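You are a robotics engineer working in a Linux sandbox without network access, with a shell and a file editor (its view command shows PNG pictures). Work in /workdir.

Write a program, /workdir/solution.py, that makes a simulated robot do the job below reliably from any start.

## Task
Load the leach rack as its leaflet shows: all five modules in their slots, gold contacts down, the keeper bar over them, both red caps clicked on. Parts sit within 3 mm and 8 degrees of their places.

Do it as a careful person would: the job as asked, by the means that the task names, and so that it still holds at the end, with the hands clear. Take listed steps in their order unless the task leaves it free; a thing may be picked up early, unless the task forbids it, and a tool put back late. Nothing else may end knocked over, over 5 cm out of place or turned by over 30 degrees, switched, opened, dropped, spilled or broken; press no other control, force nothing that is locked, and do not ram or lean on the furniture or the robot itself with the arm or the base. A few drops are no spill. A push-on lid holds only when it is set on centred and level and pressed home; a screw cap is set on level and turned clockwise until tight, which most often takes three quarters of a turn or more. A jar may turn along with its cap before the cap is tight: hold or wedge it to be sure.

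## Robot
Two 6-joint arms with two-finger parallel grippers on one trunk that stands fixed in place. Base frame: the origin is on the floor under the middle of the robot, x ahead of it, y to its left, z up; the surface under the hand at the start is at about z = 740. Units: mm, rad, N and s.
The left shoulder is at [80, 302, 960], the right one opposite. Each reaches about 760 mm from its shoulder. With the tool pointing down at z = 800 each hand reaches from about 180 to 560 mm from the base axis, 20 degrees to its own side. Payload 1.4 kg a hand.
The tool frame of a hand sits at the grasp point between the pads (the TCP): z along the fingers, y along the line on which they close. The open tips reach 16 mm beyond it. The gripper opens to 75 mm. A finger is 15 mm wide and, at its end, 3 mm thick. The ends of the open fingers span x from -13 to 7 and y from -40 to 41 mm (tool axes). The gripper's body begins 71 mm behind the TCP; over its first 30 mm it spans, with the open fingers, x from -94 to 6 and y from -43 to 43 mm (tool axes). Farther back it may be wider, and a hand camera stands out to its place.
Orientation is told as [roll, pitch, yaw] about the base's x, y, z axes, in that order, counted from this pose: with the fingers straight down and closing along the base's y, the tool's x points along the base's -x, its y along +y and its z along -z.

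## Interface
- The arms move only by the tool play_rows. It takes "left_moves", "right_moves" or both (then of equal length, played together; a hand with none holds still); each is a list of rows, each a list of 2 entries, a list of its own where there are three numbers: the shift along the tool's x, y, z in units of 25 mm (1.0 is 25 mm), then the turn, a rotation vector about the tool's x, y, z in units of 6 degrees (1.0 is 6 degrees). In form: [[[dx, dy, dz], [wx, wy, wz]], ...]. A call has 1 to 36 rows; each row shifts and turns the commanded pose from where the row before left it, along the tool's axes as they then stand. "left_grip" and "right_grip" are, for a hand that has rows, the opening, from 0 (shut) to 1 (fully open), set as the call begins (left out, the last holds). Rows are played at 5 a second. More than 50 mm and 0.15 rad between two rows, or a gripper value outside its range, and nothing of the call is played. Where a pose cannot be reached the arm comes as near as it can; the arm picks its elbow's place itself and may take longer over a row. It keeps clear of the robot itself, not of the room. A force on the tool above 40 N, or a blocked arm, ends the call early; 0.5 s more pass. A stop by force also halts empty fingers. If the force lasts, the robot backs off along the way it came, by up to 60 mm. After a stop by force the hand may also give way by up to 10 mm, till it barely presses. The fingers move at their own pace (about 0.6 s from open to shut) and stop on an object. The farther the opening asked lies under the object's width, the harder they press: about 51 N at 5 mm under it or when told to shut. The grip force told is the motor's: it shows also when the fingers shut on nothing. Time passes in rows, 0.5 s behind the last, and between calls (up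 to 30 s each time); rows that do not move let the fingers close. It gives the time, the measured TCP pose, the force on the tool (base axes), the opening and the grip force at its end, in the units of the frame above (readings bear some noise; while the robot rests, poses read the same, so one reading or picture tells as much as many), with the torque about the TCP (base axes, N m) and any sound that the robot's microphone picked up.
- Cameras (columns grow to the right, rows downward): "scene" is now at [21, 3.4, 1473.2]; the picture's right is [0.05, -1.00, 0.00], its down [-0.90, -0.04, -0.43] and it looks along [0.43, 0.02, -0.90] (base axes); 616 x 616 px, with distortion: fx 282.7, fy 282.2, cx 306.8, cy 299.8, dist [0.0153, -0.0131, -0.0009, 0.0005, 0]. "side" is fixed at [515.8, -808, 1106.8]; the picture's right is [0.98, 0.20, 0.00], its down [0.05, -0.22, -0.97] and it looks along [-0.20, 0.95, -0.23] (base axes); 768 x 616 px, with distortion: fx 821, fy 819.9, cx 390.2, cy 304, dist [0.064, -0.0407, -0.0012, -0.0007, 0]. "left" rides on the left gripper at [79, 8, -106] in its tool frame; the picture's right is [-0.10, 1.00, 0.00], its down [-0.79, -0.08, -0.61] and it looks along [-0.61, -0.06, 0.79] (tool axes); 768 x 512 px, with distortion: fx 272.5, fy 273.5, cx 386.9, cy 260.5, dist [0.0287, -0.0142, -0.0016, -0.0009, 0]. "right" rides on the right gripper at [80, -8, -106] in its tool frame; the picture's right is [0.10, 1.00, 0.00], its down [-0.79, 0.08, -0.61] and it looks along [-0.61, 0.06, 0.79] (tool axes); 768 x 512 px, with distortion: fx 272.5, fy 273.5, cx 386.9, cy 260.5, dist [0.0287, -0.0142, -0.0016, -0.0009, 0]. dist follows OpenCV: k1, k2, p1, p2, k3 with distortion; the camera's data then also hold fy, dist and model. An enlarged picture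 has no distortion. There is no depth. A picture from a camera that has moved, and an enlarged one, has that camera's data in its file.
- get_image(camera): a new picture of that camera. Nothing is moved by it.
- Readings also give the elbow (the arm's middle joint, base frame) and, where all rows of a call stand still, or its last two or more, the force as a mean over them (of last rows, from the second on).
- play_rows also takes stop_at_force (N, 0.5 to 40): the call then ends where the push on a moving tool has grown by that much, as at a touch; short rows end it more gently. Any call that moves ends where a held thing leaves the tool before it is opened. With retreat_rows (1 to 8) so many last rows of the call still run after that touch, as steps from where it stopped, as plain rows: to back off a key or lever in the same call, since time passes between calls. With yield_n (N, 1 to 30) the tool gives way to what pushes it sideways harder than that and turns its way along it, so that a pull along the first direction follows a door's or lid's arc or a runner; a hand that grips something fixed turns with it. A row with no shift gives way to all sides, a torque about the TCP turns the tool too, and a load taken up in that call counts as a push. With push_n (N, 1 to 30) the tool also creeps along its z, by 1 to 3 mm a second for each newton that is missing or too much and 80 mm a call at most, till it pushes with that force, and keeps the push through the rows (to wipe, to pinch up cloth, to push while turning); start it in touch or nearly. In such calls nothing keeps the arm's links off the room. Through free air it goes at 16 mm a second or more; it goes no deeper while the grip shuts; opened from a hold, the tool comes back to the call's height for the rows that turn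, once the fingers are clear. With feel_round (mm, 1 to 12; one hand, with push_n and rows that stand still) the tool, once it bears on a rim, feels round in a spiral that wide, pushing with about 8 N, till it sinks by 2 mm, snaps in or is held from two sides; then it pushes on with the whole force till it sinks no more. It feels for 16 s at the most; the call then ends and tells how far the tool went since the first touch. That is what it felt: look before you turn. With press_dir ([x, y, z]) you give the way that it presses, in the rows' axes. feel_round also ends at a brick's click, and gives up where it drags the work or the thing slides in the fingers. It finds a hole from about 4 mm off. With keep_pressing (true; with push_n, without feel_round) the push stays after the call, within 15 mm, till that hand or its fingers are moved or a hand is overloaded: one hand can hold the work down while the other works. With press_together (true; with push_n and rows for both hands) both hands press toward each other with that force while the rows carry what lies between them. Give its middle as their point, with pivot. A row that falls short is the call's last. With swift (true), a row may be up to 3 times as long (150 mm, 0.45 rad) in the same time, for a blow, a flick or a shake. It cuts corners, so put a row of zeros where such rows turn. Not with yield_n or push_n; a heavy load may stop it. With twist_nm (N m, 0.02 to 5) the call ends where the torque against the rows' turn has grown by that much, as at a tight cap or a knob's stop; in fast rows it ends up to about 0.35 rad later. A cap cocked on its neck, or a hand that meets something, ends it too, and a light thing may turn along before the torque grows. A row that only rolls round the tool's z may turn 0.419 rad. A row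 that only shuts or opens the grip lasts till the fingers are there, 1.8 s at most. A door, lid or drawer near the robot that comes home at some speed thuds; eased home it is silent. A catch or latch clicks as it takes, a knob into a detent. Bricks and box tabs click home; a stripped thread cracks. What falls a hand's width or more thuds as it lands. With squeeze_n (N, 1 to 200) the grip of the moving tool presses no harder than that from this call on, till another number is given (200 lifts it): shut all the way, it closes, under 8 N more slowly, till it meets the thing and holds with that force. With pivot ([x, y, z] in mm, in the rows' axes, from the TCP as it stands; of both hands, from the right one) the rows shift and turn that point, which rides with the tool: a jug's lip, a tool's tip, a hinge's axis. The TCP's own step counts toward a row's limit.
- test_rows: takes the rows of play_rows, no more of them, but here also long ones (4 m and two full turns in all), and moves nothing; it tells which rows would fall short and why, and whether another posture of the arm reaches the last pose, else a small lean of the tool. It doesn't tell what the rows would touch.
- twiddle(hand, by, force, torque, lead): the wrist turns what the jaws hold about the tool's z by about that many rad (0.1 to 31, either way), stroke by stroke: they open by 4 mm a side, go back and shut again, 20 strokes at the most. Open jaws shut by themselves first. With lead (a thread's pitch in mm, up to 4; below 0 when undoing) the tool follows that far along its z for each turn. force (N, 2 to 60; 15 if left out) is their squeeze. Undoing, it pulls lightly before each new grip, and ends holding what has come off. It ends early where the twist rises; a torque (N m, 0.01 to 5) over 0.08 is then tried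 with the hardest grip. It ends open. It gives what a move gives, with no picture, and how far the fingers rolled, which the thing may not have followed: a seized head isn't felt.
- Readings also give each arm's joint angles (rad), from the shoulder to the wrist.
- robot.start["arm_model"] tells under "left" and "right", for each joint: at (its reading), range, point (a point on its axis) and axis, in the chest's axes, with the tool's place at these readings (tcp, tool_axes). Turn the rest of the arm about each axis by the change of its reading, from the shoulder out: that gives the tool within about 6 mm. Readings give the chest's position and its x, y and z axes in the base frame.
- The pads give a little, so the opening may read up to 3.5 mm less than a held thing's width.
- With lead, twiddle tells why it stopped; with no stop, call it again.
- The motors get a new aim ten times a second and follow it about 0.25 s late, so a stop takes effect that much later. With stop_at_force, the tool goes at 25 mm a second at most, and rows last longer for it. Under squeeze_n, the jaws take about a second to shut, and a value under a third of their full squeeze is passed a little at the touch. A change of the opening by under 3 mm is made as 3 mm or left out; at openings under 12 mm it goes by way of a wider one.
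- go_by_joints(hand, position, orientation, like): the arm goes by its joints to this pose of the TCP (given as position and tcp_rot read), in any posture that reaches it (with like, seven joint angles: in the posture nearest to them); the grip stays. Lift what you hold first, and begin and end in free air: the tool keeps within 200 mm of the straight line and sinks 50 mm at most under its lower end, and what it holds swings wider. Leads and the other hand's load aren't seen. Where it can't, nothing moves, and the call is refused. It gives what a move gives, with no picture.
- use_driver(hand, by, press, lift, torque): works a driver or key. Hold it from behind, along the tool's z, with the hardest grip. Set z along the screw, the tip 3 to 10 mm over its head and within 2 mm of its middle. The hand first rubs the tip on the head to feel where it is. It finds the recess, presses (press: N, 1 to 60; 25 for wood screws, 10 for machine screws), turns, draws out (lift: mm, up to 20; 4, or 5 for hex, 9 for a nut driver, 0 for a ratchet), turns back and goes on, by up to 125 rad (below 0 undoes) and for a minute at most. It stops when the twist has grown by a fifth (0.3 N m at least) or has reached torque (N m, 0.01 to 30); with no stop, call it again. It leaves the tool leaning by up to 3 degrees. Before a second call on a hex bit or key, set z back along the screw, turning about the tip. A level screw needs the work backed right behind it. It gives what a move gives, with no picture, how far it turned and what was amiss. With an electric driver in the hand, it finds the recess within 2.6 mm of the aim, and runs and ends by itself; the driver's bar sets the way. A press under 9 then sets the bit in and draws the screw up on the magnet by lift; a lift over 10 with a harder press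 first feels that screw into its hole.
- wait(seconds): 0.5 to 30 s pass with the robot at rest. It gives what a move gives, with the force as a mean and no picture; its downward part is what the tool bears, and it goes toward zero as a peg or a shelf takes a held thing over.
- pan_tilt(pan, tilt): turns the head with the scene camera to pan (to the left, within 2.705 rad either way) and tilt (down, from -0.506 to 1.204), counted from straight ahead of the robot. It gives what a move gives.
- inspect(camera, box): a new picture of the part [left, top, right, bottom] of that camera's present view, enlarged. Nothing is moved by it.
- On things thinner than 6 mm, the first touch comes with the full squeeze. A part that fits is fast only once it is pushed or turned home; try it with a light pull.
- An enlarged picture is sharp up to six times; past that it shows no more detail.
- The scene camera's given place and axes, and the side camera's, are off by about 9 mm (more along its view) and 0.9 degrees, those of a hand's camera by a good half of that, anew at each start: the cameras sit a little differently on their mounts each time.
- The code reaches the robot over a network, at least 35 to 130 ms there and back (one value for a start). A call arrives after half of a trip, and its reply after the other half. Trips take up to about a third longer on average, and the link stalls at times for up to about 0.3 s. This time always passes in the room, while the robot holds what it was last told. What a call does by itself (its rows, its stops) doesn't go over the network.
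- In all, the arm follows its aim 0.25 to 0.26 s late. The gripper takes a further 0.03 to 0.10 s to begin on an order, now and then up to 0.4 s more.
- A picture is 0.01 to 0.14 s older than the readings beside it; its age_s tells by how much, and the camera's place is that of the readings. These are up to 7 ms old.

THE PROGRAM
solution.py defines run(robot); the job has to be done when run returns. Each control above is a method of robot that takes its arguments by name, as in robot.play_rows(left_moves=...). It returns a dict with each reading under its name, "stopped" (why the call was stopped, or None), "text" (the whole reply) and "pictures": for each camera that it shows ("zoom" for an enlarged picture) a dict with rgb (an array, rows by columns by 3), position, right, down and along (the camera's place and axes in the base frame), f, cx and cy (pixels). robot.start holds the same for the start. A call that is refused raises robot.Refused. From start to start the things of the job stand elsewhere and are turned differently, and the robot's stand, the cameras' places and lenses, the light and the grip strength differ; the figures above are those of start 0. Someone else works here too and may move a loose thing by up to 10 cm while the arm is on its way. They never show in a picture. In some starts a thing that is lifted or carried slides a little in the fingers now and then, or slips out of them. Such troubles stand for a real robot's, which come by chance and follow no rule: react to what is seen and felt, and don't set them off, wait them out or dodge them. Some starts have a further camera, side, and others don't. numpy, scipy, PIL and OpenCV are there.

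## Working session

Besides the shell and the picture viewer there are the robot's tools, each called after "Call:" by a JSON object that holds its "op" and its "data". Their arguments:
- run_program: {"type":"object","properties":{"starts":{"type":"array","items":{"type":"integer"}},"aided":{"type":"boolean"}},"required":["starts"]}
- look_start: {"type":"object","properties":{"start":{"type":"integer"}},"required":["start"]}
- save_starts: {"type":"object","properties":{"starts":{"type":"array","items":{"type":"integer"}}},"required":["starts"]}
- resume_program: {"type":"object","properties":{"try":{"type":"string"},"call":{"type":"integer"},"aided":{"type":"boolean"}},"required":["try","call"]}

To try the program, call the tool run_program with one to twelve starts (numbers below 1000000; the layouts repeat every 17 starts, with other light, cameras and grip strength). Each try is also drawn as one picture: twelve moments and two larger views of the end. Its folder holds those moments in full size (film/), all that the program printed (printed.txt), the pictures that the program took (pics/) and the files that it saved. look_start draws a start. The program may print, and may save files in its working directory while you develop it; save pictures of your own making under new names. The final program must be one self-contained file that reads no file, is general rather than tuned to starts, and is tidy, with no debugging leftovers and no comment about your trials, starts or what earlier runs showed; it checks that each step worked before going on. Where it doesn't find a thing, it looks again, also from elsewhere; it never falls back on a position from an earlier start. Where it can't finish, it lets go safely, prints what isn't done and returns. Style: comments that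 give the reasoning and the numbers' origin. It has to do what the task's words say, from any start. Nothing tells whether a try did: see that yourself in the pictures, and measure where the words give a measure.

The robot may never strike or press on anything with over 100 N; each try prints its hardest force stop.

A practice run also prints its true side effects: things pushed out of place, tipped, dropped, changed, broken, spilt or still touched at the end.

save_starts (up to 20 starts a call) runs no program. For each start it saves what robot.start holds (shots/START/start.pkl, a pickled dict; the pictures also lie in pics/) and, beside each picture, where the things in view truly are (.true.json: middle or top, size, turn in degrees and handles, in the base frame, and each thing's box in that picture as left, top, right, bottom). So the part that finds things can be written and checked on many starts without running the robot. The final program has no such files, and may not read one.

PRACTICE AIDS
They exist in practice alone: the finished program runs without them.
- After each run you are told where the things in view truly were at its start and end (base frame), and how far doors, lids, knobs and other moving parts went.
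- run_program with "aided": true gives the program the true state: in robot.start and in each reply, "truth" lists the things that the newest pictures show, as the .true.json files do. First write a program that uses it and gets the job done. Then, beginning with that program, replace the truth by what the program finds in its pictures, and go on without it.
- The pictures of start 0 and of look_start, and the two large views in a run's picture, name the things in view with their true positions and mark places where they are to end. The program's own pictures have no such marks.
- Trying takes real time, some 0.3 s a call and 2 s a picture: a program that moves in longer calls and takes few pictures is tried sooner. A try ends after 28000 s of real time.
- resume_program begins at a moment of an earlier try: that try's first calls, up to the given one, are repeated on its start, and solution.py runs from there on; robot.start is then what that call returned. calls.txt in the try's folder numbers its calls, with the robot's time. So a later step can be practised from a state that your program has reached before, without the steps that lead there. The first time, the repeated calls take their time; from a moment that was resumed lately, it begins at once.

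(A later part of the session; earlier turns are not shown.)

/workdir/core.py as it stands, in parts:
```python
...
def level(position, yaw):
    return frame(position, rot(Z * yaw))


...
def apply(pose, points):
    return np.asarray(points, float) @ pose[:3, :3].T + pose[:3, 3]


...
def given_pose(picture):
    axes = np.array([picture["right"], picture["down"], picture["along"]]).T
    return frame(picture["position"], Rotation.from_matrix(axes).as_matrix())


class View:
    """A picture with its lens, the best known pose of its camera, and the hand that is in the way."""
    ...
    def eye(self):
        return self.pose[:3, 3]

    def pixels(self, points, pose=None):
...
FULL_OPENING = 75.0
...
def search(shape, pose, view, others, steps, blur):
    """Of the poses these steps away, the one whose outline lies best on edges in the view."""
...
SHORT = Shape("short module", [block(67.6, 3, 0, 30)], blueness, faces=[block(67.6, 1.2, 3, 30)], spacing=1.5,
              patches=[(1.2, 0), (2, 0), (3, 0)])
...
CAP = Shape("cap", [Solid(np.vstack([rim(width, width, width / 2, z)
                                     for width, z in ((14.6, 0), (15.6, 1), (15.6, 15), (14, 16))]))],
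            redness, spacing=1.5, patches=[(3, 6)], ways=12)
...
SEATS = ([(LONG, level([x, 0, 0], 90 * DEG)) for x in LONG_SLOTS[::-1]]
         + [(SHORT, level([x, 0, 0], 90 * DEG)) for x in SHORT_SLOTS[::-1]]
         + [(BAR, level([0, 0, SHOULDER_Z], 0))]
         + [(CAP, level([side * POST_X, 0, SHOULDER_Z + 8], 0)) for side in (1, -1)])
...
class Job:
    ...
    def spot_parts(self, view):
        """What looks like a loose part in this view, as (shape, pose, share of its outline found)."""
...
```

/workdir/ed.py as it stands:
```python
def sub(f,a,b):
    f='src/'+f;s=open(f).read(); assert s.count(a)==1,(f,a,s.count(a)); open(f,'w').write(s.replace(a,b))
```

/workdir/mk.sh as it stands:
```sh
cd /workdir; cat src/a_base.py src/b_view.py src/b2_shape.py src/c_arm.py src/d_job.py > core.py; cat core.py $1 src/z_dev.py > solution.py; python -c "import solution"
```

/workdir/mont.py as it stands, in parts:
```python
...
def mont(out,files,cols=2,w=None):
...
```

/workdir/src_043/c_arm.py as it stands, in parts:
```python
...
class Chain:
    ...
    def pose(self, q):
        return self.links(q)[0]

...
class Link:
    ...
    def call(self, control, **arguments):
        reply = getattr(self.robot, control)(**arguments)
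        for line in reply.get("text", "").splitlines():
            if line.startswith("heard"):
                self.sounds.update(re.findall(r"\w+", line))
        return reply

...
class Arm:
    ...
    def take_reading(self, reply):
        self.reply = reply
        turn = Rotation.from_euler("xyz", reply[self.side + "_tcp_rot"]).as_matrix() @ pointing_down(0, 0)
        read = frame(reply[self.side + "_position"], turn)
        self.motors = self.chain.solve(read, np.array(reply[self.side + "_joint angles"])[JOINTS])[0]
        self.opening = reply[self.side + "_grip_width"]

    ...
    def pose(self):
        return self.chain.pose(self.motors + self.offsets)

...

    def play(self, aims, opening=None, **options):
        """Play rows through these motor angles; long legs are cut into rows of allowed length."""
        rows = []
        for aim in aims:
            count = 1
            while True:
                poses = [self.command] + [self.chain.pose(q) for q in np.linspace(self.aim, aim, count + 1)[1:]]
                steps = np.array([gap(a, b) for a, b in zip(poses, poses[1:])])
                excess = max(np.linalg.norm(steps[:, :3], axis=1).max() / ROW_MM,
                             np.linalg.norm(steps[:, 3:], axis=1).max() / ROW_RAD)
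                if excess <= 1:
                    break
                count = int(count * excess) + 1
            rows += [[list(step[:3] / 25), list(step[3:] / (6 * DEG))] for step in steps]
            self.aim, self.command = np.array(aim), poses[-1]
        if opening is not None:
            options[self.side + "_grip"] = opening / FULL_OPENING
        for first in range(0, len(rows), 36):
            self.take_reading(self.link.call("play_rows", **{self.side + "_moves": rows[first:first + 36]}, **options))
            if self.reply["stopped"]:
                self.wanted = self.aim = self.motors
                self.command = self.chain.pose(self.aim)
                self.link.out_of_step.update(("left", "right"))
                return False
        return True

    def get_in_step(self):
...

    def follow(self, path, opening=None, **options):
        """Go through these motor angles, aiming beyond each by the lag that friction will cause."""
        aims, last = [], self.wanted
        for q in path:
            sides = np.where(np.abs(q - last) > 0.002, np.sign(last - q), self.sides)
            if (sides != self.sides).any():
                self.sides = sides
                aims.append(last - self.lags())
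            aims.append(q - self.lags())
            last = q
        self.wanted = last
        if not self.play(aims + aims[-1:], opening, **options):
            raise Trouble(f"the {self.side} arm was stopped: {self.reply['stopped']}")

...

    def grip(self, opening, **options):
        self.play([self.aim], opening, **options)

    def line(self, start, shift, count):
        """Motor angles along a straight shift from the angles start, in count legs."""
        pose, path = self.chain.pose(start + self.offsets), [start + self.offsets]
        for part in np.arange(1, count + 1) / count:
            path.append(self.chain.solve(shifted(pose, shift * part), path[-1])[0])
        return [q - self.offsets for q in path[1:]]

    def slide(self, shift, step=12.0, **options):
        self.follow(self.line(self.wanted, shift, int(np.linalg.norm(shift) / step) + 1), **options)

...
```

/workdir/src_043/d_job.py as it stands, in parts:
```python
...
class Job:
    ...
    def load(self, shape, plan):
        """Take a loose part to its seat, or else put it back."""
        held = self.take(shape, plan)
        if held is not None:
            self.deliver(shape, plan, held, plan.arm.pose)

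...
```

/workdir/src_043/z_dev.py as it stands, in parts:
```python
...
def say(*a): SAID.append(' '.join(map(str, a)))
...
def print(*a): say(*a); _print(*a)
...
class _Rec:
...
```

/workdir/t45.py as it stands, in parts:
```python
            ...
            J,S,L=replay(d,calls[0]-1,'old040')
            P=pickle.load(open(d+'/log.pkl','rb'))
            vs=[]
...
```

```bash
cd /workdir && ls runs/045_start817/pics | wc -l; ls runs/045_start817/pics | grep png | awk -F_ '$1>=195' | tr '\n' ' ' | sed 's/.png//g' | cut -c1-2500; cat runs/045_start817/printed.txt | tail -3; cat mont.py; cat runs/045_start817/pics/$(ls runs/045_start817/pics | grep json | tail -1)
```

```text
508
198_zoom 199_zoom 201_zoom 202_zoom 204_zoom 205_zoom 210_zoom 214_zoom 216_zoom 219_zoom 220_zoom 222_zoom 223_zoom 226_zoom 227_zoom 232_zoom 235_zoom 237_zoom 239_zoom 242_zoom 243_zoom 245_zoom 246_zoom 248_zoom 249_zoom 252_zoom 253_zoom 255_zoom 256_zoom 258_zoom 259_zoom 261_zoom 262_zoom 264_zoom 265_zoom 272_zoom 274_zoom 276_zoom 279_zoom 281_zoom 282_zoom 283_zoom 284_zoom 286_zoom 288_zoom 291_zoom 293_zoom 295_zoom 296_zoom 297_zoom 298_zoom 301_zoom 303_zoom 306_zoom 308_zoom 309_zoom 310_zoom 311_zoom 314_zoom 316_zoom 319_zoom 321_zoom 323_zoom 325_zoom 327_zoom 329_zoom 333_zoom 334_zoom 335_zoom 336_zoom 339_zoom 341_zoom 342_zoom 343_zoom 344_zoom 345_zoom 346_zoom 347_zoom 348_zoom 349_zoom 350_zoom 351_zoom 352_zoom 353_zoom 354_zoom 355_zoom 356_zoom 357_zoom 358_zoom 360_right 366_zoom 367_zoom 368_zoom 369_zoom 370_zoom 371_zoom 372_zoom 373_zoom 374_zoom 375_zoom 376_zoom 377_zoom 378_zoom 379_zoom 380_zoom 381_zoom 382_zoom 383_zoom 385_right 387_right 390_zoom 392_zoom 393_zoom 394_zoom 395_zoom 396_zoom 397_zoom 398_zoom 399_zoom 400_zoom 401_zoom 402_zoom 403_zoom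 404_zoom 405_zoom 406_zoom 408_zoom 409_zoom 410_zoom 412_right 414_right 416_right 418_right 421_left 423_left 426_left 428_zoom 429_zoom 430_zoom 431_zoom 432_zoom 433_zoom 434_zoom 435_zoom 436_zoom 437_zoom 438_zoom 439_zoom 440_zoom 441_zoom 442_zoom 443_zoom 444_zoom 445_zoom 447_right 450_zoom 452_zoom 455_zoom 457_zoom 
Trying again: the cap is not where it was.
Trying again: a cap lies out of reach.
Not finished: the cap is not where it was. Not in place: 1 x cap
import sys,cv2,numpy as np
def mont(out,files,cols=2,w=None):
    ims=[cv2.imread(f) if isinstance(f,str) else f for f in files]
    if w: ims=[cv2.resize(i,(w,int(i.shape[0]*w/i.shape[1])),interpolation=cv2.INTER_AREA if w<i.shape[1] else cv2.INTER_CUBIC) for i in ims]
    H=max(i.shape[0] for i in ims);W=max(i.shape[1] for i in ims)
    rows=(len(ims)+cols-1)//cols
    M=np.zeros((rows*H,cols*W,3),np.uint8)
    for k,i in enumerate(ims):
        M[k//cols*H:k//cols*H+i.shape[0],k%cols*W:k%cols*W+i.shape[1]]=i
    cv2.imwrite(out,M)
if __name__=='__main__':
    mont(sys.argv[1],sys.argv[4:],int(sys.argv[2]),int(sys.argv[3]) or None)
{"position": [583.3, -465.3, 786.2], "right": [-0.8506, 0.5191, -0.084], "down": [0.0176, 0.1878, 0.9821], "along": [0.5255, 0.8339, -0.1688], "f": 822.2, "cx": 365.3, "cy": 356.9, "age_s": 0.098}
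```

```bash
cd /workdir && cat > pm.py <<'E'
# python pm.py RUN_START cols width n n n ...
import sys,glob,cv2
from mont import mont
d='runs/'+sys.argv[1].replace('_','_start');ims=[]
for n in sys.argv[4:]:
    im=cv2.imread(glob.glob(d+'/pics/%03d_*.png'%int(n))[0]);im=cv2.resize(im,(384,256 if im.shape[1]>im.shape[0] else 384),interpolation=cv2.INTER_AREA)
    if im.shape[0]>256: im=cv2.copyMakeBorder(cv2.resize(im,(256,256),interpolation=cv2.INTER_AREA),0,0,0,128,0)
    cv2.putText(im,n,(4,24),0,.8,(0,255,255),2);ims.append(im)
mont('v/a.png',ims,int(sys.argv[2]),int(sys.argv[3]))
E
python pm.py 045_817 6 256 235 237 239 272 274 276 279 286 288 291 293 301 303 306 314 316 319 321 329 339 390 450 452 457
```

```text
(no output)
```

View /workdir/v/a.png

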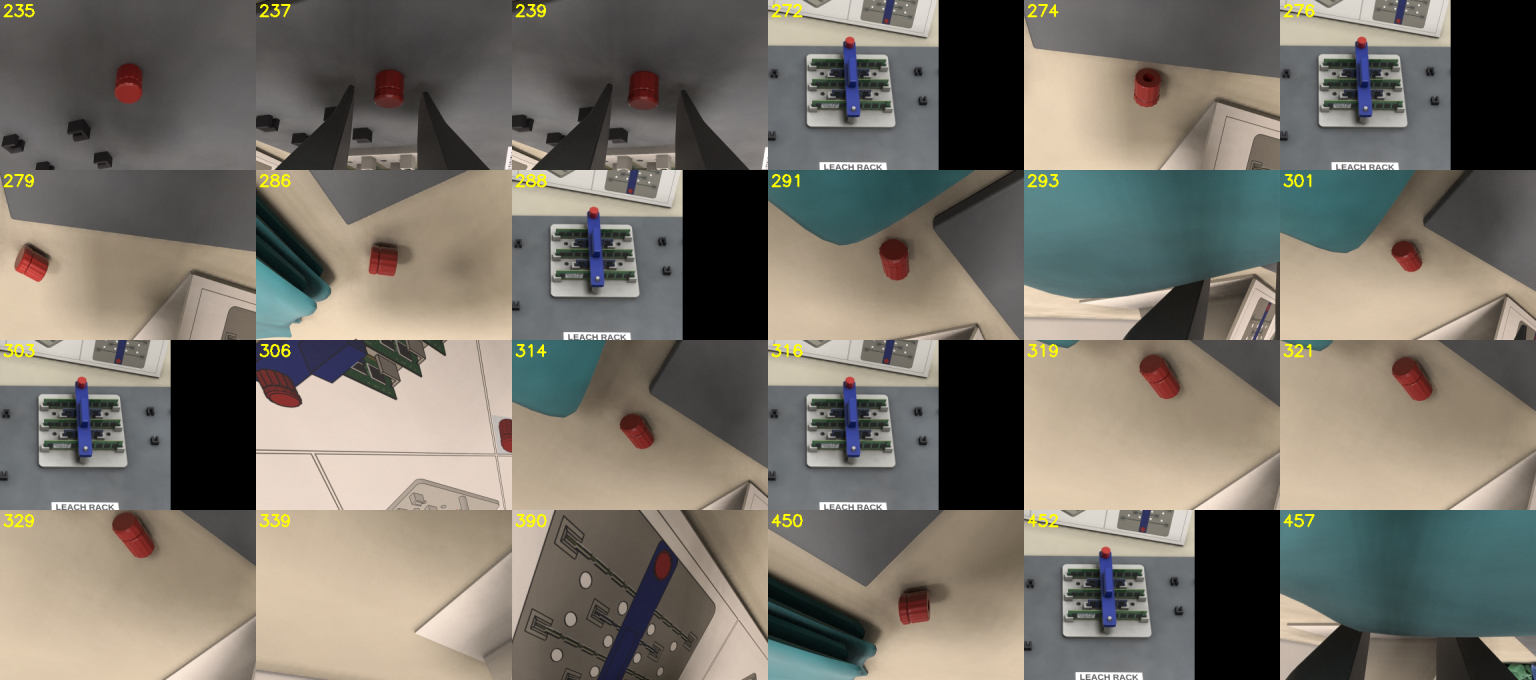

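```bash
cd /workdir && sh mk.sh && python -c "
import json,glob
for n in (274,279,286,291,293,301,306,314,319,321,329,339,390,450,455,457):
    j=json.load(open(glob.glob('runs/045_start817/pics/%03d_*.json'%n)[0]));print(n,j['position'],j['along'],round(j['f']))"
```

```text
274 [514.5, -296.0, 874.8] [0.9422, 0.0739, -0.3268] 823
279 [513.9, -302.3, 872.0] [0.9425, 0.0943, -0.3205] 823
286 [541.8, -280.6, 871.3] [0.8274, -0.4501, -0.3358] 823
291 [561.5, -446.1, 864.6] [0.4998, 0.8407, -0.2085] 826
293 [547.3, -444.0, 791.8] [0.491, 0.8499, -0.191] 823
301 [504.9, -437.4, 910.0] [0.4947, 0.8121, -0.3097] 829
306 [556.5, -18.1, 961.6] [0.8027, 0.5483, 0.2348] 754
314 [508.6, -414.2, 932.5] [0.5452, 0.7877, -0.287] 824
319 [519.2, -395.1, 937.3] [0.5922, 0.7717, -0.2323] 815
321 [518.7, -394.4, 941.1] [0.5922, 0.7723, -0.2302] 815
329 [518.4, -390.0, 945.9] [0.5945, 0.7739, -0.2186] 809
339 [530.0, -379.7, 965.8] [0.6393, 0.7612, -0.1092] 796
390 [593.6, -236.7, 848.2] [0.8101, 0.5862, 0.0164] 825
450 [561.3, -241.9, 851.8] [0.5913, -0.7884, -0.1699] 824
455 [577.5, -459.7, 845.0] [0.5446, 0.8216, -0.1688] 823
457 [583.3, -465.3, 786.2] [0.5255, 0.8339, -0.1688] 822
```

Call:
{"op": "run_program", "data": {"starts": [817]}}

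```text
start 817: the program ran to its end; ended at 863 s after 406 calls; force stops 0; side effects: none; picture: runs/046_start817/film.png
truly, at the start (base frame, mm): scrap module middle [490.0, 55.0, 764.0], turned 0.0 degrees; laptop scrap module middle [530.0, -210.0, 763.0], turned 0.0 degrees; scrap module middle [490.0, 100.0, 764.0], turned 0.0 degrees; laptop scrap module middle [530.0, -255.0, 763.0], turned 0.0 degrees; scrap module middle [490.0, 145.0, 764.0], turned 0.0 degrees; keeper bar middle [343.0, -215.0, 760.0], turned 23.0 degrees; post cap middle [643.0, -287.0, 748.0], turned -87.0 degrees; post cap middle [445.0, -289.0, 756.0], turned -164.0 degrees; rack kit board middle [490.0, -80.0, 749.0], turned -90.0 degrees; folded scrub top middle [509.0, -524.0, 769.0], turned -89.0 degrees; leach rack middle [520.0, -80.0, 776.0], turned -90.0 degrees; folded scrub top middle [526.0, -519.0, 749.0], turned -91.0 degrees; blue scrub top middle [520.0, 385.0, 758.0], its own corners (two of the hem, then the upper outer ends) [[437.0, 581.0, 742.0], [304.0, 230.0, 741.0], [613.0, 164.0, 741.0], [581.0, 663.0, 747.0]], the middle of its top edge [635.0, 385.0, 752.0], 38% lying open
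truly, at the end (base frame, mm): scrap module middle [565.0, -80.0, 771.0], turned 90.0 degrees; laptop scrap module middle [499.0, -81.0, 771.0], turned 90.0 degrees; scrap module middle [521.0, -80.0, 771.0], turned 90.0 degrees; laptop scrap module middle [543.0, -81.0, 771.0], turned 90.0 degrees; scrap module middle [476.0, -80.0, 771.0], turned -90.0 degrees; keeper bar middle [521.0, -81.0, 801.0], turned -90.0 degrees; post cap middle [452.0, -80.0, 804.0], turned -174.0 degrees; post cap middle [588.0, -80.0, 804.0], turned 131.0 degrees; folded scrub top middle [511.0, -525.0, 769.0], turned -89.0 degrees; folded scrub top middle [528.0, -520.0, 749.0], turned -92.0 degrees; blue scrub top middle [520.0, 385.0, 758.0], its own corners (two of the hem, then the upper outer ends) [[437.0, 581.0, 742.0], [304.0, 230.0, 741.0], [612.0, 163.0, 740.0], [581.0, 663.0, 747.0]], the middle of its top edge [635.0, 385.0, 752.0], 38% lying open
Trying again: the cap is not where it was.
Trying again: the cap is not where it was.
Trying again: the cap is not where it was.
Trying again: the cap is not where it was.
Trying again: the cap is not where it was.
The rack is loaded: five modules, the keeper bar and both caps.
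```

```bash
cd /workdir && awk '/^cap/{c++} c>=2' runs/046_start817/said.txt | grep -v "^  hover\|measure\|  check\|Trying\|  press\|  down" | cut -c1-150 | sed 's/  */ /g' | head -70
```

```text
cap right 2.09 [ 639. -292. 739.] lean 32 [-4.4 0. 21.9] 36 yaws 0 90 12
 attitude [ 0.95 0.07 0. 1. 0.03 1. -0.72]
 lies otherwise 1 False [ 639. -293. 739.] 2
cap right 5.67 [ 639. -293. 739.] lean 32 [-4.4 0. 20.4] 36 yaws 2 -60 1
 attitude [ 0.91 0.06 0. 0.91 0.04 1. -0.71]
 take 236 60 [1.2 0.9 60.9 0.2 -0.0 0.7] [0.89 0.91] [-0.3 -0.2 0.1 -0.0 -0.0 -0.8]
 take 238 0 [-1.7 1.4 -0.1 0.1 0.2 -0.2] [0. 0.91 0. ] [-0.3 -0.2 0.1 -0.0 -0.0 -0.9]
TROUBLE 238 the cap is not where it was
 spot 248 keeper bar False 0.43 [ 752. -182. 739.] 165 roll 0 2
survey 7 [('cap', array([ 702., -357., 739.]))]
cap right 8.74 [ 702. -357. 739.] lean 42 [-4.6 0. 25.7] 36 yaws -19 -30 12
 attitude [ 0.42 0.09 0. 0.98 0.03 1. -0.65]
 lies otherwise 1 False [ 703. -359. 739.] -51
cap right 16.27 [ 703. -359. 739.] lean 0 [-0. -4.6 18.8] 36 yaws -51 -120 1
 attitude [0.48 0.09 0. 0.97 0.07 0. 0.05]
 take 254 60 [-1.9 4.1 59.2 0.0 -0.2 -0.3] [0.91 0.97] [3.3 -3.6 -0.5 0.0 -0.0 0.7]
 take 256 0 [-4.7 1.1 13.3 -1.0 0.9 -0.6] [0.33 0.95 0.02] [3.3 -3.4 -0.6 0.0 -0.0 0.9]
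 take 258 0 [-0.3 3.7 16.3 0.6 -0.3 -0.5] [0.41 0.95 0.03] [3.2 -3.5 -0.6 0.0 0.0 1.4]
 take 260 0 [0.3 1.7 16.6 0.1 -0.1 0.1] [0.33 0.89 0.14] [3.3 -3.1 -0.8 0.0 0.0 1.3]
 take 262 0 [5.2 5.8 18.8 1.3 -1.6 -0.7] [0.48 0.94 0.23] [3.3 -3.5 -0.6 0.0 0.1 1.9]
 take 264 0 [-1.6 -1.2 14.4 -0.4 0.8 1.1] [0.17 0.95 0. ] [3.3 -3.6 -0.5 0.0 -0.0 0.3]
TROUBLE 264 the cap is not where it was
 spot 275 keeper bar False 0.42 [ 752. -182. 739.] 165 roll 0 2
survey 7 [('cap', array([ 702., -357., 739.]))]
cap right 8.75 [ 702. -357. 739.] lean 42 [-4.6 0. 25.7] 36 yaws -19 -30 12
 attitude [ 0.38 0.09 0. 1. 0.03 1. -0.65]
 lies otherwise 1 False [ 701. -358. 739.] -49
cap right 16.94 [ 701. -358. 739.] lean 50 [-4.6 0. 18.8] 36 yaws -49 -60 1
 attitude [ 0.62 0.08 0. 0.97 0.03 1. -0.86]
 take 281 60 [-0.1 -4.5 55.9 -0.4 0.2 1.7] [0.98 0.98] [1.4 2.6 0.8 -0.0 -0.1 -1.7]
 take 283 0 [-0.8 -3.8 -7.9 -1.0 0.6 0.3] [0. 0.98 0. ] [1.4 2.6 0.8 -0.0 -0.1 -1.8]
TROUBLE 283 the cap is not where it was
 spot 294 keeper bar False 0.43 [ 752. -182. 739.] 165 roll 0 2
survey 7 [('cap', array([ 702., -357., 739.]))]
cap right 8.74 [ 702. -357. 739.] lean 42 [-4.6 0. 25.7] 36 yaws -19 -30 12
 attitude [ 0.41 0.08 0. 1. 0.03 1. -0.64]
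 lies otherwise 1 False [ 702. -358. 739.] -50
cap right 19.48 [ 702. -358. 739.] lean 50 [-4.6 0. 18.8] 36 yaws -50 -60 1
 attitude [ 0.73 0.06 0. 0.98 0.04 1. -0.83]
 take 300 60 [-0.1 -0.3 73.2 1.0 -0.8 1.5] [0.97 0.97] [1.8 2.8 0.9 -0.0 -0.1 -1.1]
 take 302 0 [-2.1 -1.6 -3.7 -0.0 -0.2 -1.1] [0.27 0.94 0.15] [3.4 3.0 -0.4 0.0 -0.0 -0.3]
TROUBLE 302 the cap is not where it was
 spot 313 keeper bar False 0.44 [ 752. -182. 739.] 165 roll 0 2
survey 7 [('cap', array([ 695., -361., 739.]))]
cap right 8.5 [ 695. -361. 739.] lean 42 [-4.6 0. 25.7] 36 yaws -15 -30 12
 attitude [ 0.36 0.08 0. 0.98 0.02 1. -0.64]
 lies otherwise 1 False [ 695. -363. 739.] -48
cap right 18.19 [ 695. -363. 739.] lean 0 [-0. -4.6 18.8] 36 yaws -48 -120 1
 attitude [0.36 0.06 0. 0.97 0.09 0. 0.1 ]
 take 319 60 [-1.6 -12.1 69.1 1.2 -1.0 3.4] [0.92 0.92] [7.5 14.2 1.5 -0.0 -0.2 -3.2]
 take 321 0 [-4.6 4.2 14.0 0.2 -0.2 -0.2] [0.11 0.92 0. ] [7.5 14.2 1.5 -0.0 -0.2 -3.1]
TROUBLE 321 the cap is not where it was
 spot 332 keeper bar False 0.43 [ 752. -182. 739.] 165 roll 0 2
survey 7 [('cap', array([ 696., -361., 739.]))]
cap right 8.5 [ 696. -361. 739.] lean 42 [-4.6 0. 25.7] 36 yaws -15 -30 12
 attitude [ 0.38 0.15 0. 1. 0.03 1. -0.65]
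 lies otherwise 1 False [ 695. -363. 739.] -47
cap right 18.74 [ 695. -363. 739.] lean 50 [-4.6 0. 18.8] 36 yaws -47 -60 1
 attitude [ 0.55 0.13 0. 1. 0.03 1. -0.87]
 take 338 60 [1.1 -4.7 53.1 -0.5 0.5 1.6] [0.98 1. ] [-1.1 1.3 -0.1 -0.0 -0.1 -1.4]
 take 340 0 [-4.8 -2.7 -3.0 -0.3 0.6 0.3] [0.63 0.98 0.65] [1.4 1.6 -1.5 0.0 -0.1 -1.8]
 take 342 0 [-0.5 -1.0 -2.9 -0.3 0.3 0.2] [0.58 0.98 0.57] [0.6 1.5 -1.0 -0.0 -0.2 -1.9]
 take 344 0 [-2.5 -0.5 -3.1 -0.2 0.2 0.1] [0.5 1. 0.62] [1.0 1.6 -1.2 0.0 -0.2 -1.9]
 take 346 0 [-2.1 -1.8 0.7 -0.4 -0.0 0.2] [0.68 0.97 0.63] [0.7 1.5 -1.1 -0.0 -0.1 -2.2]
survey 2 [('cap', array([ 394., -175., 747.]))]
cap right 1.19 [ 394. -175. 747.] lean 12 [-3.7 0. 21.6] 36 yaws 89 30 12
 attitude [ 0.5 0.05 0. 1. 0.03 0. -0.5 ]
 lies otherwise 1 False [ 394. -176. 747.] -63
cap right 2.78 [ 394. -176. 747.] lean -22 [ 4.1 -0. 20.5] 36 yaws -63 -45 1
 attitude [0.92 0.04 0. 1. 0.02 0. 0.64]
```

```bash
cd /workdir && cat > lp.py <<'E'
# python lp.py RUN_START cols width call ... : logged pictures with the last fit drawn
import sys,pickle,cv2,numpy as np
from core import *
from mont import mont
d='runs/'+sys.argv[1].replace('_','_start');P=pickle.load(open(d+'/log.pkl','rb'));L=P['calls'];ims=[]
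for c in map(int,sys.argv[4:]):
    pic=list(L[c-1][2]['pictures'].values())[0];im=np.ascontiguousarray(pic['rgb'][:,:,::-1])
    N=[n for n in P['notes'] if n['tag']=='fit' and n['call']==c]
    if N:
        n=N[0];v=View(pic,n['views'][-1][1]);print(c,v.eye.round())
        for p in v.pixels(apply(n['pose'],n['points'][-1])): cv2.circle(im,tuple(int(x) for x in p),3,(0,255,0),-1)
    cv2.putText(im,str(c),(4,44),0,1.5,(0,255,255),3);ims.append(im)
mont('v/a.png',ims,int(sys.argv[2]),int(sys.argv[3]))
E
python lp.py 046_817 4 360 246 254 256 281 283 302 321 346
```

```text
254 [ 602. -457.  829.]
256 [ 598. -457.  785.]
281 [ 600. -260.  827.]
283 [ 603. -257.  764.]
302 [ 607. -255.  765.]
321 [ 607. -449.  785.]
346 [ 592. -263.  769.]
```

View /workdir/v/a.png

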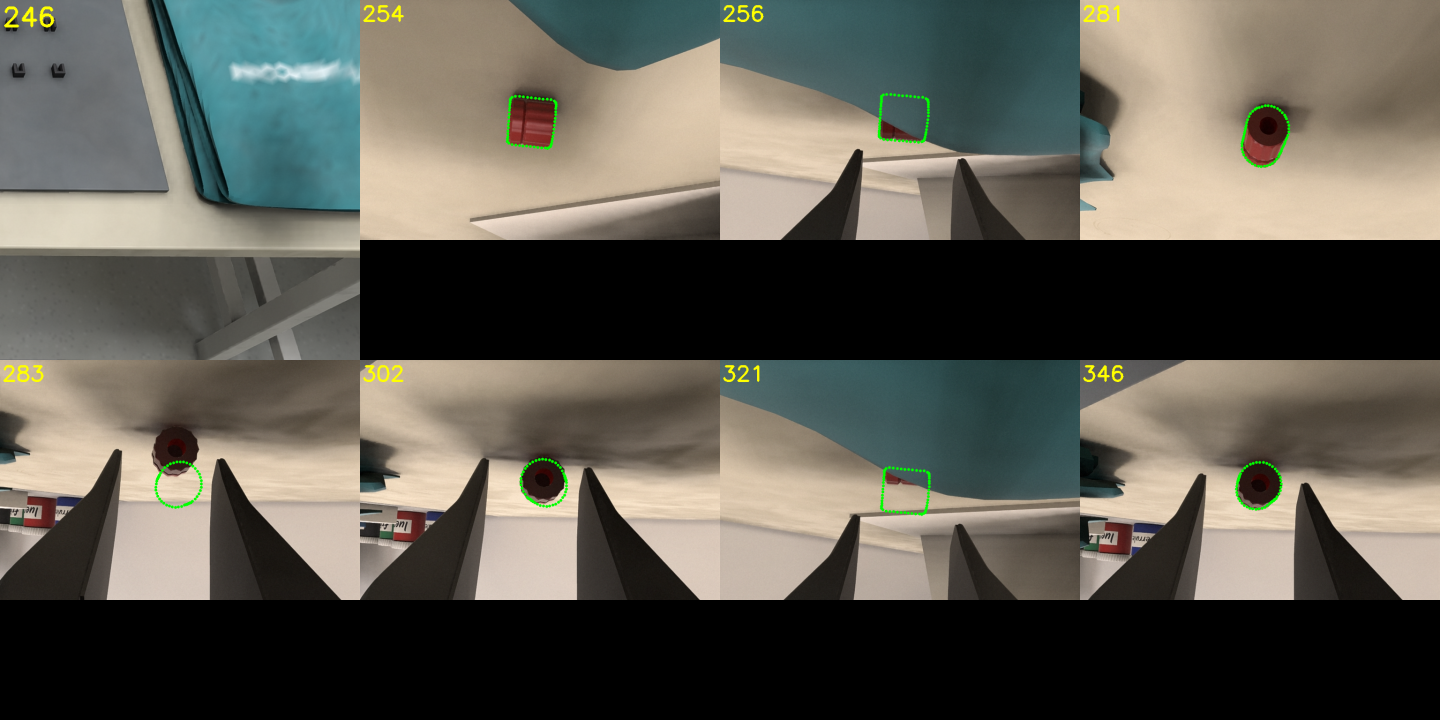

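```bash
cd /workdir && python - <<'E'
import pickle,re,collections,glob
for d in ['runs/046_start817']+sorted(glob.glob('runs/04[012]_*')):
    L=pickle.load(open(d+'/log.pkl','rb'))['calls']
    c=collections.defaultdict(list)
    for i,(n,kw,r) in enumerate(L):
        for l in r.get('text','').splitlines():
            if re.match(r'(time_s|left_|right_|chest|head|heard|pict|camera|scene|zoom|left:|right:)',l): continue
            c[re.sub(r'-?\d+\.?\d*','#',l)[:230]].append(i+1)
    for k,v in c.items():
        if len(v)<60 and 'picture' not in k: print(d[5:],v[:8],k)
E
sed -n 286,340p runs/045_start817/calls.txt | awk '{printf "%s:%s:%s ",$1,$2,substr($4,1,4)}'
```

```text
046_start817 [1, 7, 9, 11, 13, 15, 17, 81] left joints allow a turn about the tool's z of: [#, #]
046_start817 [4, 8, 10, 12, 14, 16, 19, 21] taken
040_start915 [1, 7, 9, 11, 13, 15, 17] left joints allow a turn about the tool's z of: [#, #]
040_start915 [4, 8, 10, 12, 14, 16, 19, 21] taken
040_start920 [1, 8, 10, 12, 14, 16, 18, 20] left joints allow a turn about the tool's z of: [#, #]
040_start920 [4, 9, 11, 13, 15, 17, 19, 22] taken
040_start921 [1, 6, 8, 10, 12, 14, 16, 32] left joints allow a turn about the tool's z of: [#, #]
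040_start921 [3, 7, 9, 11, 13, 15, 18, 20] taken
040_start921 [17, 19, 21, 23, 25, 117, 119, 121] right joints allow a turn about the tool's z of: [#, #]
040_start922 [4, 8, 10, 12, 14, 16, 18, 21] taken
040_start923 [1, 7, 9, 11, 13, 15, 17, 81] left joints allow a turn about the tool's z of: [#, #]
040_start923 [4, 8, 10, 12, 14, 16, 19, 21] taken
040_start924 [1, 8, 10, 12, 14, 16, 18, 73] left joints allow a turn about the tool's z of: [#, #]
040_start924 [4, 9, 11, 13, 15, 17, 20, 22] taken
040_start925 [1, 7, 9, 11, 13, 15, 17, 72] left joints allow a turn about the tool's z of: [#, #]
040_start925 [4, 8, 10, 12, 14, 16, 19, 21] taken
040_start925 [254] stopped in row # (right hand): the held thing left the tool; the commanded pose is now the measured one
040_start926 [2, 20, 22, 24, 26, 28, 30, 149] right joints allow a turn about the tool's z of: [#, #]
040_start926 [4, 8, 10, 12, 14, 16, 18, 21] taken
041_start915 [1, 7, 9, 11, 13, 15, 17] left joints allow a turn about the tool's z of: [#, #]
041_start915 [4, 8, 10, 12, 14, 16, 19, 21] taken
041_start925 [1, 7, 9, 11, 13, 15, 17, 78] left joints allow a turn about the tool's z of: [#, #]
041_start925 [4, 8, 10, 12, 14, 16, 19, 21] taken
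041_start927 [4, 8, 10, 12, 14, 16, 18, 21] taken
041_start928 [1, 6, 8, 10, 12, 14, 16, 18] left joints allow a turn about the tool's z of: [#, #]
041_start928 [3, 7, 9, 11, 13, 15, 17, 20] taken
041_start929 [1, 7, 9, 11, 13, 15, 17, 82] left joints allow a turn about the tool's z of: [#, #]
041_start929 [4, 8, 10, 12, 14, 16, 19, 21] taken
041_start930 [4, 8, 10, 12, 14, 16, 18, 21] taken
042_start931 [1, 7, 9, 11, 13, 15, 17, 19] left joints allow a turn about the tool's z of: [#, #]
042_start931 [4, 8, 10, 12, 14, 16, 18, 21] taken
042_start932 [1, 8, 10, 12, 14, 16, 18] left joints allow a turn about the tool's z of: [#, #]
042_start932 [4, 9, 11, 13, 15, 17, 20, 22] taken
042_start933 [2, 21, 23, 25, 27, 29, 31, 136] right joints allow a turn about the tool's z of: [#, #]
042_start934 [1, 8, 10, 12, 14, 16, 18, 20] left joints allow a turn about the tool's z of: [#, #]
042_start934 [4, 9, 11, 13, 15, 17, 19, 22] taken
042_start935 [2, 20, 22, 24, 26, 28, 30, 119] right joints allow a turn about the tool's z of: [#, #]
042_start935 [4, 8, 10, 12, 14, 16, 18, 21] taken
042_start937 [1, 7, 9, 11, 13, 15, 17, 19] left joints allow a turn about the tool's z of: [#, #]
042_start937 [4, 8, 10, 12, 14, 16, 18, 21] taken
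042_start939 [3, 7, 9, 11, 13, 15, 17, 20] taken
042_start940 [1, 7, 9, 11, 13, 15, 17, 75] left joints allow a turn about the tool's z of: [#, #]
042_start940 [4, 8, 10, 12, 14, 16, 19, 21] taken
286:546.5:insp 287:547.4:play 288:547.5:insp 289:548.3:play 290:548.4:insp 291:549.3:play 292:549.3:insp 293:550.6:play 294:551.6:play 295:552.4:play 296:552.4:insp 297:552.7:insp 298:553.0:insp 299:553.1:insp 300:554.3:play 301:557.1:play 302:557.2:insp 303:558.2:play 304:558.2:insp 305:558.5:insp 306:558.8:insp 307:558.9:insp 308:559.2:insp 309:559.4:insp 310:559.5:insp 311:559.6:insp 312:559.8:insp 313:560.4:insp 314:560.5:insp 315:560.7:insp 316:560.9:insp 317:561.0:insp 318:561.1:insp 319:561.2:insp 320:561.9:insp 321:562.4:insp 322:565.2:play 323:565.3:get_ 324:570.8:play 325:571.6:go_b 326:572.8:play 327:574.7:go_b 328:574.7:insp 329:575.1:insp 330:575.4:insp 331:575.5:insp 332:575.8:insp 333:575.9:insp 334:576.0:insp 335:576.1:insp 336:576.3:insp 337:576.8:insp 338:577.1:insp 339:577.3:insp 340:577.4:insp 
```

```bash
cd /workdir && sed -n 228,287p runs/045_start817/calls.txt | awk '{printf "%s:%.1f:%s ",$1,$2-p,substr($4,1,4); p=$2}'; echo; python - <<'E'
import pickle
L=pickle.load(open('runs/046_start817/log.pkl','rb'))['calls']
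print(L[254][2]['text'][:900]); print([ (i+1,len(L[i][1].get('right_moves',[])),round(L[i][2]['time_s']-L[i-1][2]['time_s'],1)) for i in range(250,284) if L[i][0]=='play_rows'])
E
```

```text
228:367.3:play 229:0.1:insp 230:0.0:insp 231:1.6:play 232:0.1:insp 233:0.0:insp 234:1.5:play 235:1.1:play 236:1.4:play 237:1.8:play 238:5.3:play 239:0.1:insp 240:6.8:play 241:0.1:insp 242:5.8:play 243:0.1:insp 244:35.3:play 245:0.1:insp 246:5.7:play 247:0.1:insp 248:0.3:insp 249:0.3:insp 250:0.1:insp 251:5.8:play 252:0.0:insp 253:5.0:play 254:0.0:insp 255:6.6:play 256:0.0:insp 257:2.3:play 258:0.0:insp 259:3.7:play 260:0.2:insp 261:0.4:insp 262:0.4:insp 263:0.2:insp 264:1.2:play 265:3.1:play 266:0.1:insp 267:1.1:play 268:0.1:insp 269:35.3:play 270:0.1:insp 271:5.4:play 272:0.0:insp 273:0.4:insp 274:0.5:insp 275:0.2:insp 276:1.2:play 277:3.8:play 278:0.1:insp 279:1.0:play 280:0.1:insp 281:30.9:play 282:0.1:insp 283:1.2:play 284:0.1:insp 285:0.9:play 286:0.0:insp 287:0.9:play 
time_s: 476.5
left_position: [281.1, 433.7, 968.0]
left_tcp_rot: [-0.064, 0.017, 0.442]
left_contact_force: [0.6, -0.3, 0.1]
left_wrist_torque: [0.02, 0.0, -0.02]
left_grip_width: 13.3
left_finger_force: 0.0
left_joint angles: [-0.564, 0.136, 0.0, 1.731, 1.299, 1.51, -0.122]
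left_elbow: [107.1, 330.0, 1221.9]
right_position: [700.4, -358.8, 777.8]
right_tcp_rot: [0.005, -0.879, 0.698]
right_contact_force: [-6.9, 2.5, 8.0]
right_wrist_torque: [-0.53, 0.64, -0.25]
right_grip_width: 35.9
right_finger_force: 0.0
right_joint angles: [-0.216, 1.456, 0.0, 0.407, 0.648, 0.909, -0.693]
right_elbow: [336.1, -361.0, 990.0]
right joints allow a turn about the tool's z of: [0.0, -1.222]
chest position: [-0.1, 0.0, 960.1]
chest axes: [[1.0, 0.0, 0.0002], [0.0, 1.0, -0.0001], [-0.0002, 0.0001, 1.0]]
head pan, tilt: [0.019, 1.005]Traceback (most recent call last):
  File "<stdin>", line 3, in <module>
KeyError: 'time_s'
```

```bash
cd /workdir && cat > solution.py <<'E'
def run(robot):
    keep = lambda t: [l for l in t.splitlines() if not l.startswith(('left', 'chest', 'head'))]
    print('\n'.join(keep(robot.start['text'])))
    print('\n'.join(keep(robot.play_rows(right_moves=[[[0, 0, 0], [0, 0, 0]]] * 8)['text'])))
E
```

```text
(no output)
```

Call:
{"op": "resume_program", "data": {"try": "045_start817", "call": 259}}

```text
start 817: the program ran to its end; ended at 461 s after 1 calls; force stops 0; side effects: none; picture: runs/047_start817/film.png
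truly, at the start (base frame, mm): scrap module middle [490.0, 55.0, 764.0], turned 0.0 degrees; laptop scrap module middle [530.0, -210.0, 763.0], turned 0.0 degrees; scrap module middle [490.0, 100.0, 764.0], turned 0.0 degrees; laptop scrap module middle [530.0, -255.0, 763.0], turned 0.0 degrees; scrap module middle [490.0, 145.0, 764.0], turned 0.0 degrees; keeper bar middle [343.0, -215.0, 760.0], turned 23.0 degrees; post cap middle [643.0, -287.0, 748.0], turned -87.0 degrees; post cap middle [445.0, -289.0, 756.0], turned -164.0 degrees; rack kit board middle [490.0, -80.0, 749.0], turned -90.0 degrees; folded scrub top middle [509.0, -524.0, 769.0], turned -89.0 degrees; leach rack middle [520.0, -80.0, 776.0], turned -90.0 degrees; folded scrub top middle [526.0, -519.0, 749.0], turned -91.0 degrees; blue scrub top middle [520.0, 385.0, 758.0], its own corners (two of the hem, then the upper outer ends) [[437.0, 581.0, 742.0], [304.0, 230.0, 741.0], [613.0, 164.0, 741.0], [581.0, 663.0, 747.0]], the middle of its top edge [635.0, 385.0, 752.0], 38% lying open
truly, at the end (base frame, mm): scrap module middle [565.0, -79.0, 772.0], turned 90.0 degrees; laptop scrap module middle [498.0, -81.0, 772.0], turned 90.0 degrees; scrap module middle [520.0, -80.0, 772.0], turned 90.0 degrees; laptop scrap module middle [543.0, -80.0, 772.0], turned 90.0 degrees; scrap module middle [476.0, -79.0, 772.0], turned -90.0 degrees; keeper bar middle [521.0, -81.0, 802.0], turned -90.0 degrees; post cap middle [655.0, -344.0, 748.0], turned 145.0 degrees; post cap middle [588.0, -80.0, 804.0], turned 132.0 degrees; folded scrub top middle [509.0, -524.0, 769.0], turned -89.0 degrees; folded scrub top middle [526.0, -519.0, 749.0], turned -91.0 degrees; leach rack middle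 [520.0, -80.0, 777.0], turned -90.0 degrees; rack kit board middle [490.0, -80.0, 750.0], turned -90.0 degrees; blue scrub top middle [520.0, 385.0, 758.0], its own corners (two of the hem, then the upper outer ends) [[437.0, 581.0, 742.0], [304.0, 230.0, 741.0], [612.0, 164.0, 740.0], [581.0, 663.0, 747.0]], the middle of its top edge [635.0, 385.0, 752.0], 38% lying open; leach rack leaflet middle [790.0, -56.0, 873.0], turned -103.0 degrees
time_s: 458.4
right_position: [567.6, -332.4, 862.5]
right_tcp_rot: [0.354, -0.53, 0.67]
right_contact_force: [-1.8, 0.8, -2.3]
right_wrist_torque: [-0.04, -0.36, 0.05]
right_grip_width: 35.7
right_finger_force: 0.1
right_joint angles: [-0.199, 1.257, 0.0, 0.347, 1.487, 0.944, -0.949]
right_elbow: [325.9, -353.1, 1040.9]
right hand out of reach, approached as far as the arm can: row 15 (row 15: joint 4 at its end (1 is at the shoulder); short by 19.0 mm and 0.035 rad)
right joints allow a turn about the tool's z of: [0.0, -1.047]
time_s: 460.7
right_position: [567.8, -332.6, 862.9]
right_tcp_rot: [0.354, -0.53, 0.67]
right_contact_force: [-0.5, 0.2, -2.1]
right_mean force: [-0.71, 0.74, -2.25]
right_wrist_torque: [0.0, -0.34, 0.05]
right_grip_width: 35.7
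right_finger_force: 0.1
right_joint angles: [-0.199, 1.257, 0.0, 0.346, 1.487, 0.944, -0.949]
right_elbow: [326.0, -354.0, 1041.9]
right joints allow a turn about the tool's z of: [0.0, -1.047]
```

```bash
cd /workdir && cat > t47.py <<'E'
import pickle,re,glob,numpy as np
mins=[]
for d in sorted(glob.glob('runs/0[234]*')):
    try: P=pickle.load(open(d+'/log.pkl','rb'))
    except Exception: continue
    L=P['calls']
    for i,(n,kw,r) in enumerate(L):
        for l in r.get('text','').splitlines():
            if 'reach' in l or 'short' in l: print(d[5:],i+1,l[:170],r[l.split()[0]+'_joint angles'] if l.split()[0] in('left','right') else '',len(kw.get('left_moves',kw.get('right_moves',[]))))
    A=[n for n in P['notes'] if n['tag']=='approach']
    m=min(r[s+'_joint angles'][3] for n,kw,r in L if n=='play_rows' for s in('left','right')) if L else 9
    mins.append((round(m,2),d[5:]))
print(sorted(mins)[:12],len(mins)); print(P['start']['arm_model']['right']['range'])
E
timeout 570 python t47.py 2>&1 | tail -22 | cut -c1-260
```

```text
[(0.23, '046_start817'), (0.47, '038_start915'), (0.48, '032_start511'), (0.54, '041_start929'), (0.57, '042_start933'), (0.59, '028_start55'), (0.59, '042_start939'), (0.61, '020_start1'), (0.61, '040_start922'), (0.63, '029_start208'), (0.64, '020_start9'), 
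[[-2.58309, 3.01942], [-1.53589, 2.05949], [0.0, 0.0], [0.03491, 3.05433], [-1.53589, 1.53589], [0.03491, 3.10669], [-2.05949, 2.05949]]
```

```bash
cd /workdir && grep -n "options" src/*.py | cut -c1-140; python - <<'E'
from ed import sub
sub('c_arm.py','''    def play(self, aims, opening=None, **options):
        """Play rows through these motor angles; long legs are cut into rows of allowed length."""
        rows = []
        for aim in aims:
''','''    def play(self, aims, opening=None):
        """Play rows through these motor angles; long legs are cut into rows of allowed length."""
        rows, rest = [], []
        for number, aim in enumerate(aims, 1):
''')
sub('c_arm.py','''            self.aim, self.command = np.array(aim), poses[-1]
        if opening is not None:
            options[self.side + "_grip"] = opening / FULL_OPENING
        for first in range(0, len(rows), 36):
            self.take_reading(self.link.call("play_rows", **{self.side + "_moves": rows[first:first + 36]}, **options))
            if self.reply["stopped"]:
                self.wanted = self.aim = self.motors
                self.command = self.chain.pose(self.aim)
                self.link.out_of_step.update(("left", "right"))
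                return False
        return True
''','''            rest += [aims[number:]] * count
            self.aim, self.command = np.array(aim), poses[-1]
        grip = {} if opening is None else {self.side + "_grip": opening / FULL_OPENING}
        for first in range(0, len(rows), 36):
            self.take_reading(self.link.call("play_rows", **{self.side + "_moves": rows[first:first + 36]}, **grip))
            # Near full stretch a row may fall short. That ends the call, too, but the way may go on from there.
            short = re.search(r"out of reach.*?row (\\d+)", self.reply["text"])
            if self.reply["stopped"] or short:
                self.aim, self.command = self.motors, self.chain.pose(self.motors)
                self.link.out_of_step.update(("left", "right"))
                if not self.reply["stopped"]:
                    say('FELL SHORT', len(_Rec.log), short[1], len(rows))
                    return self.play(rest[first + int(short[1]) - 1], opening)
                self.wanted = self.motors
                return False
        return True
''')
sub('c_arm.py','def follow(self, path, opening=None, **options):','def follow(self, path, opening=None):')
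sub('c_arm.py','self.play(aims + aims[-1:], opening, **options)','self.play(aims + aims[-1:], opening)')
sub('c_arm.py','''    def grip(self, opening, **options):
        self.play([self.aim], opening, **options)''','''    def grip(self, opening):
        self.play([self.aim], opening)''')
sub('c_arm.py','''step=12.0, **options):
        self.follow(self.line(self.wanted, shift, int(np.linalg.norm(shift) / step) + 1), **options)''','''step=12.0):
        self.follow(self.line(self.wanted, shift, int(np.linalg.norm(shift) / step) + 1))''')
E
sh mk.sh; cat > t48.py <<'E'
import sys,glob,json,types,numpy as np,cv2
import core;from core import *
core.say=lambda *a:0;core._Rec=types.SimpleNamespace(log=[])
J=Job.__new__(Job);J.rack=level([517,-84,755],0);J.board=level([487,-84,747],0);J.seated=SEATS[:7];J.loose=[];J.vacant=[];J.holders=[]
for f in sorted(glob.glob('runs/045_start817/pics/*.png')):
    n=int(f.split('/')[-1][:3])
    if not(341<=n<=360 or 383<=n<=388 or 410<=n<=427): continue
    p=json.load(open(f[:-3]+'json'));p['rgb']=cv2.imread(f)[:,:,::-1]
    v=View(p,given_pose(p))
    o=[(q[:3,3].round().tolist(),round(float(c),2)) for s,q,c in J.spot_parts(v) if s is CAP]
    if o: print(n,v.eye.round(),o)
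E
python t48.py
```

```text
src/c_arm.py:117:    def play(self, aims, opening=None, **options):
src/c_arm.py:133:            options[self.side + "_grip"] = opening / FULL_OPENING
src/c_arm.py:135:            self.take_reading(self.link.call("play_rows", **{self.side + "_moves": rows[first:first + 36]}, **options))
src/c_arm.py:156:    def follow(self, path, opening=None, **options):
src/c_arm.py:167:        if not self.play(aims + aims[-1:], opening, **options):
src/c_arm.py:173:    def grip(self, opening, **options):
src/c_arm.py:174:        self.play([self.aim], opening, **options)
src/c_arm.py:183:    def slide(self, shift, step=12.0, **options):
src/c_arm.py:184:        self.follow(self.line(self.wanted, shift, int(np.linalg.norm(shift) / step) + 1), **options)
src/z_dev.py:4:np.set_printoptions(suppress=True, precision=3, linewidth=170)
src/z_dev.py:46:np.set_printoptions(legacy='1.25')
341 [3.000e+01 1.000e+00 1.482e+03] [([617.0, -81.0, 747.0], 1.0)]
342 [3.000e+01 1.000e+00 1.482e+03] [([647.0, -333.0, 739.0], 1.0)]
344 [3.000e+01 1.000e+00 1.482e+03] [([618.0, -81.0, 747.0], 1.0)]
349 [3.000e+01 1.000e+00 1.482e+03] [([618.0, -82.0, 747.0], 1.0), ([648.0, -334.0, 739.0], 1.0)]
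350 [3.000e+01 1.000e+00 1.482e+03] [([618.0, -81.0, 747.0], 1.0)]
351 [3.000e+01 1.000e+00 1.482e+03] [([649.0, -334.0, 739.0], 1.0)]
356 [3.000e+01 1.000e+00 1.482e+03] [([618.0, -81.0, 747.0], 1.0)]
357 [3.000e+01 1.000e+00 1.482e+03] [([648.0, -334.0, 739.0], 0.98)]
360 [ 547. -284.  993.] [([1426.0, 648.0, 739.0], 1.0)]
416 [ 432. -347.  945.] [([652.0, -344.0, 739.0], 0.95)]
421 [284.   6. 993.] [([656.0, -85.0, 739.0], 1.0)]
423 [284. 186. 991.] [([995.0, -336.0, 739.0], 0.92), ([692.0, -351.0, 739.0], 0.83)]
426 [398.   9. 905.] [([870.0, 15.0, 739.0], 0.98), ([680.0, -359.0, 739.0], 0.98)]
```

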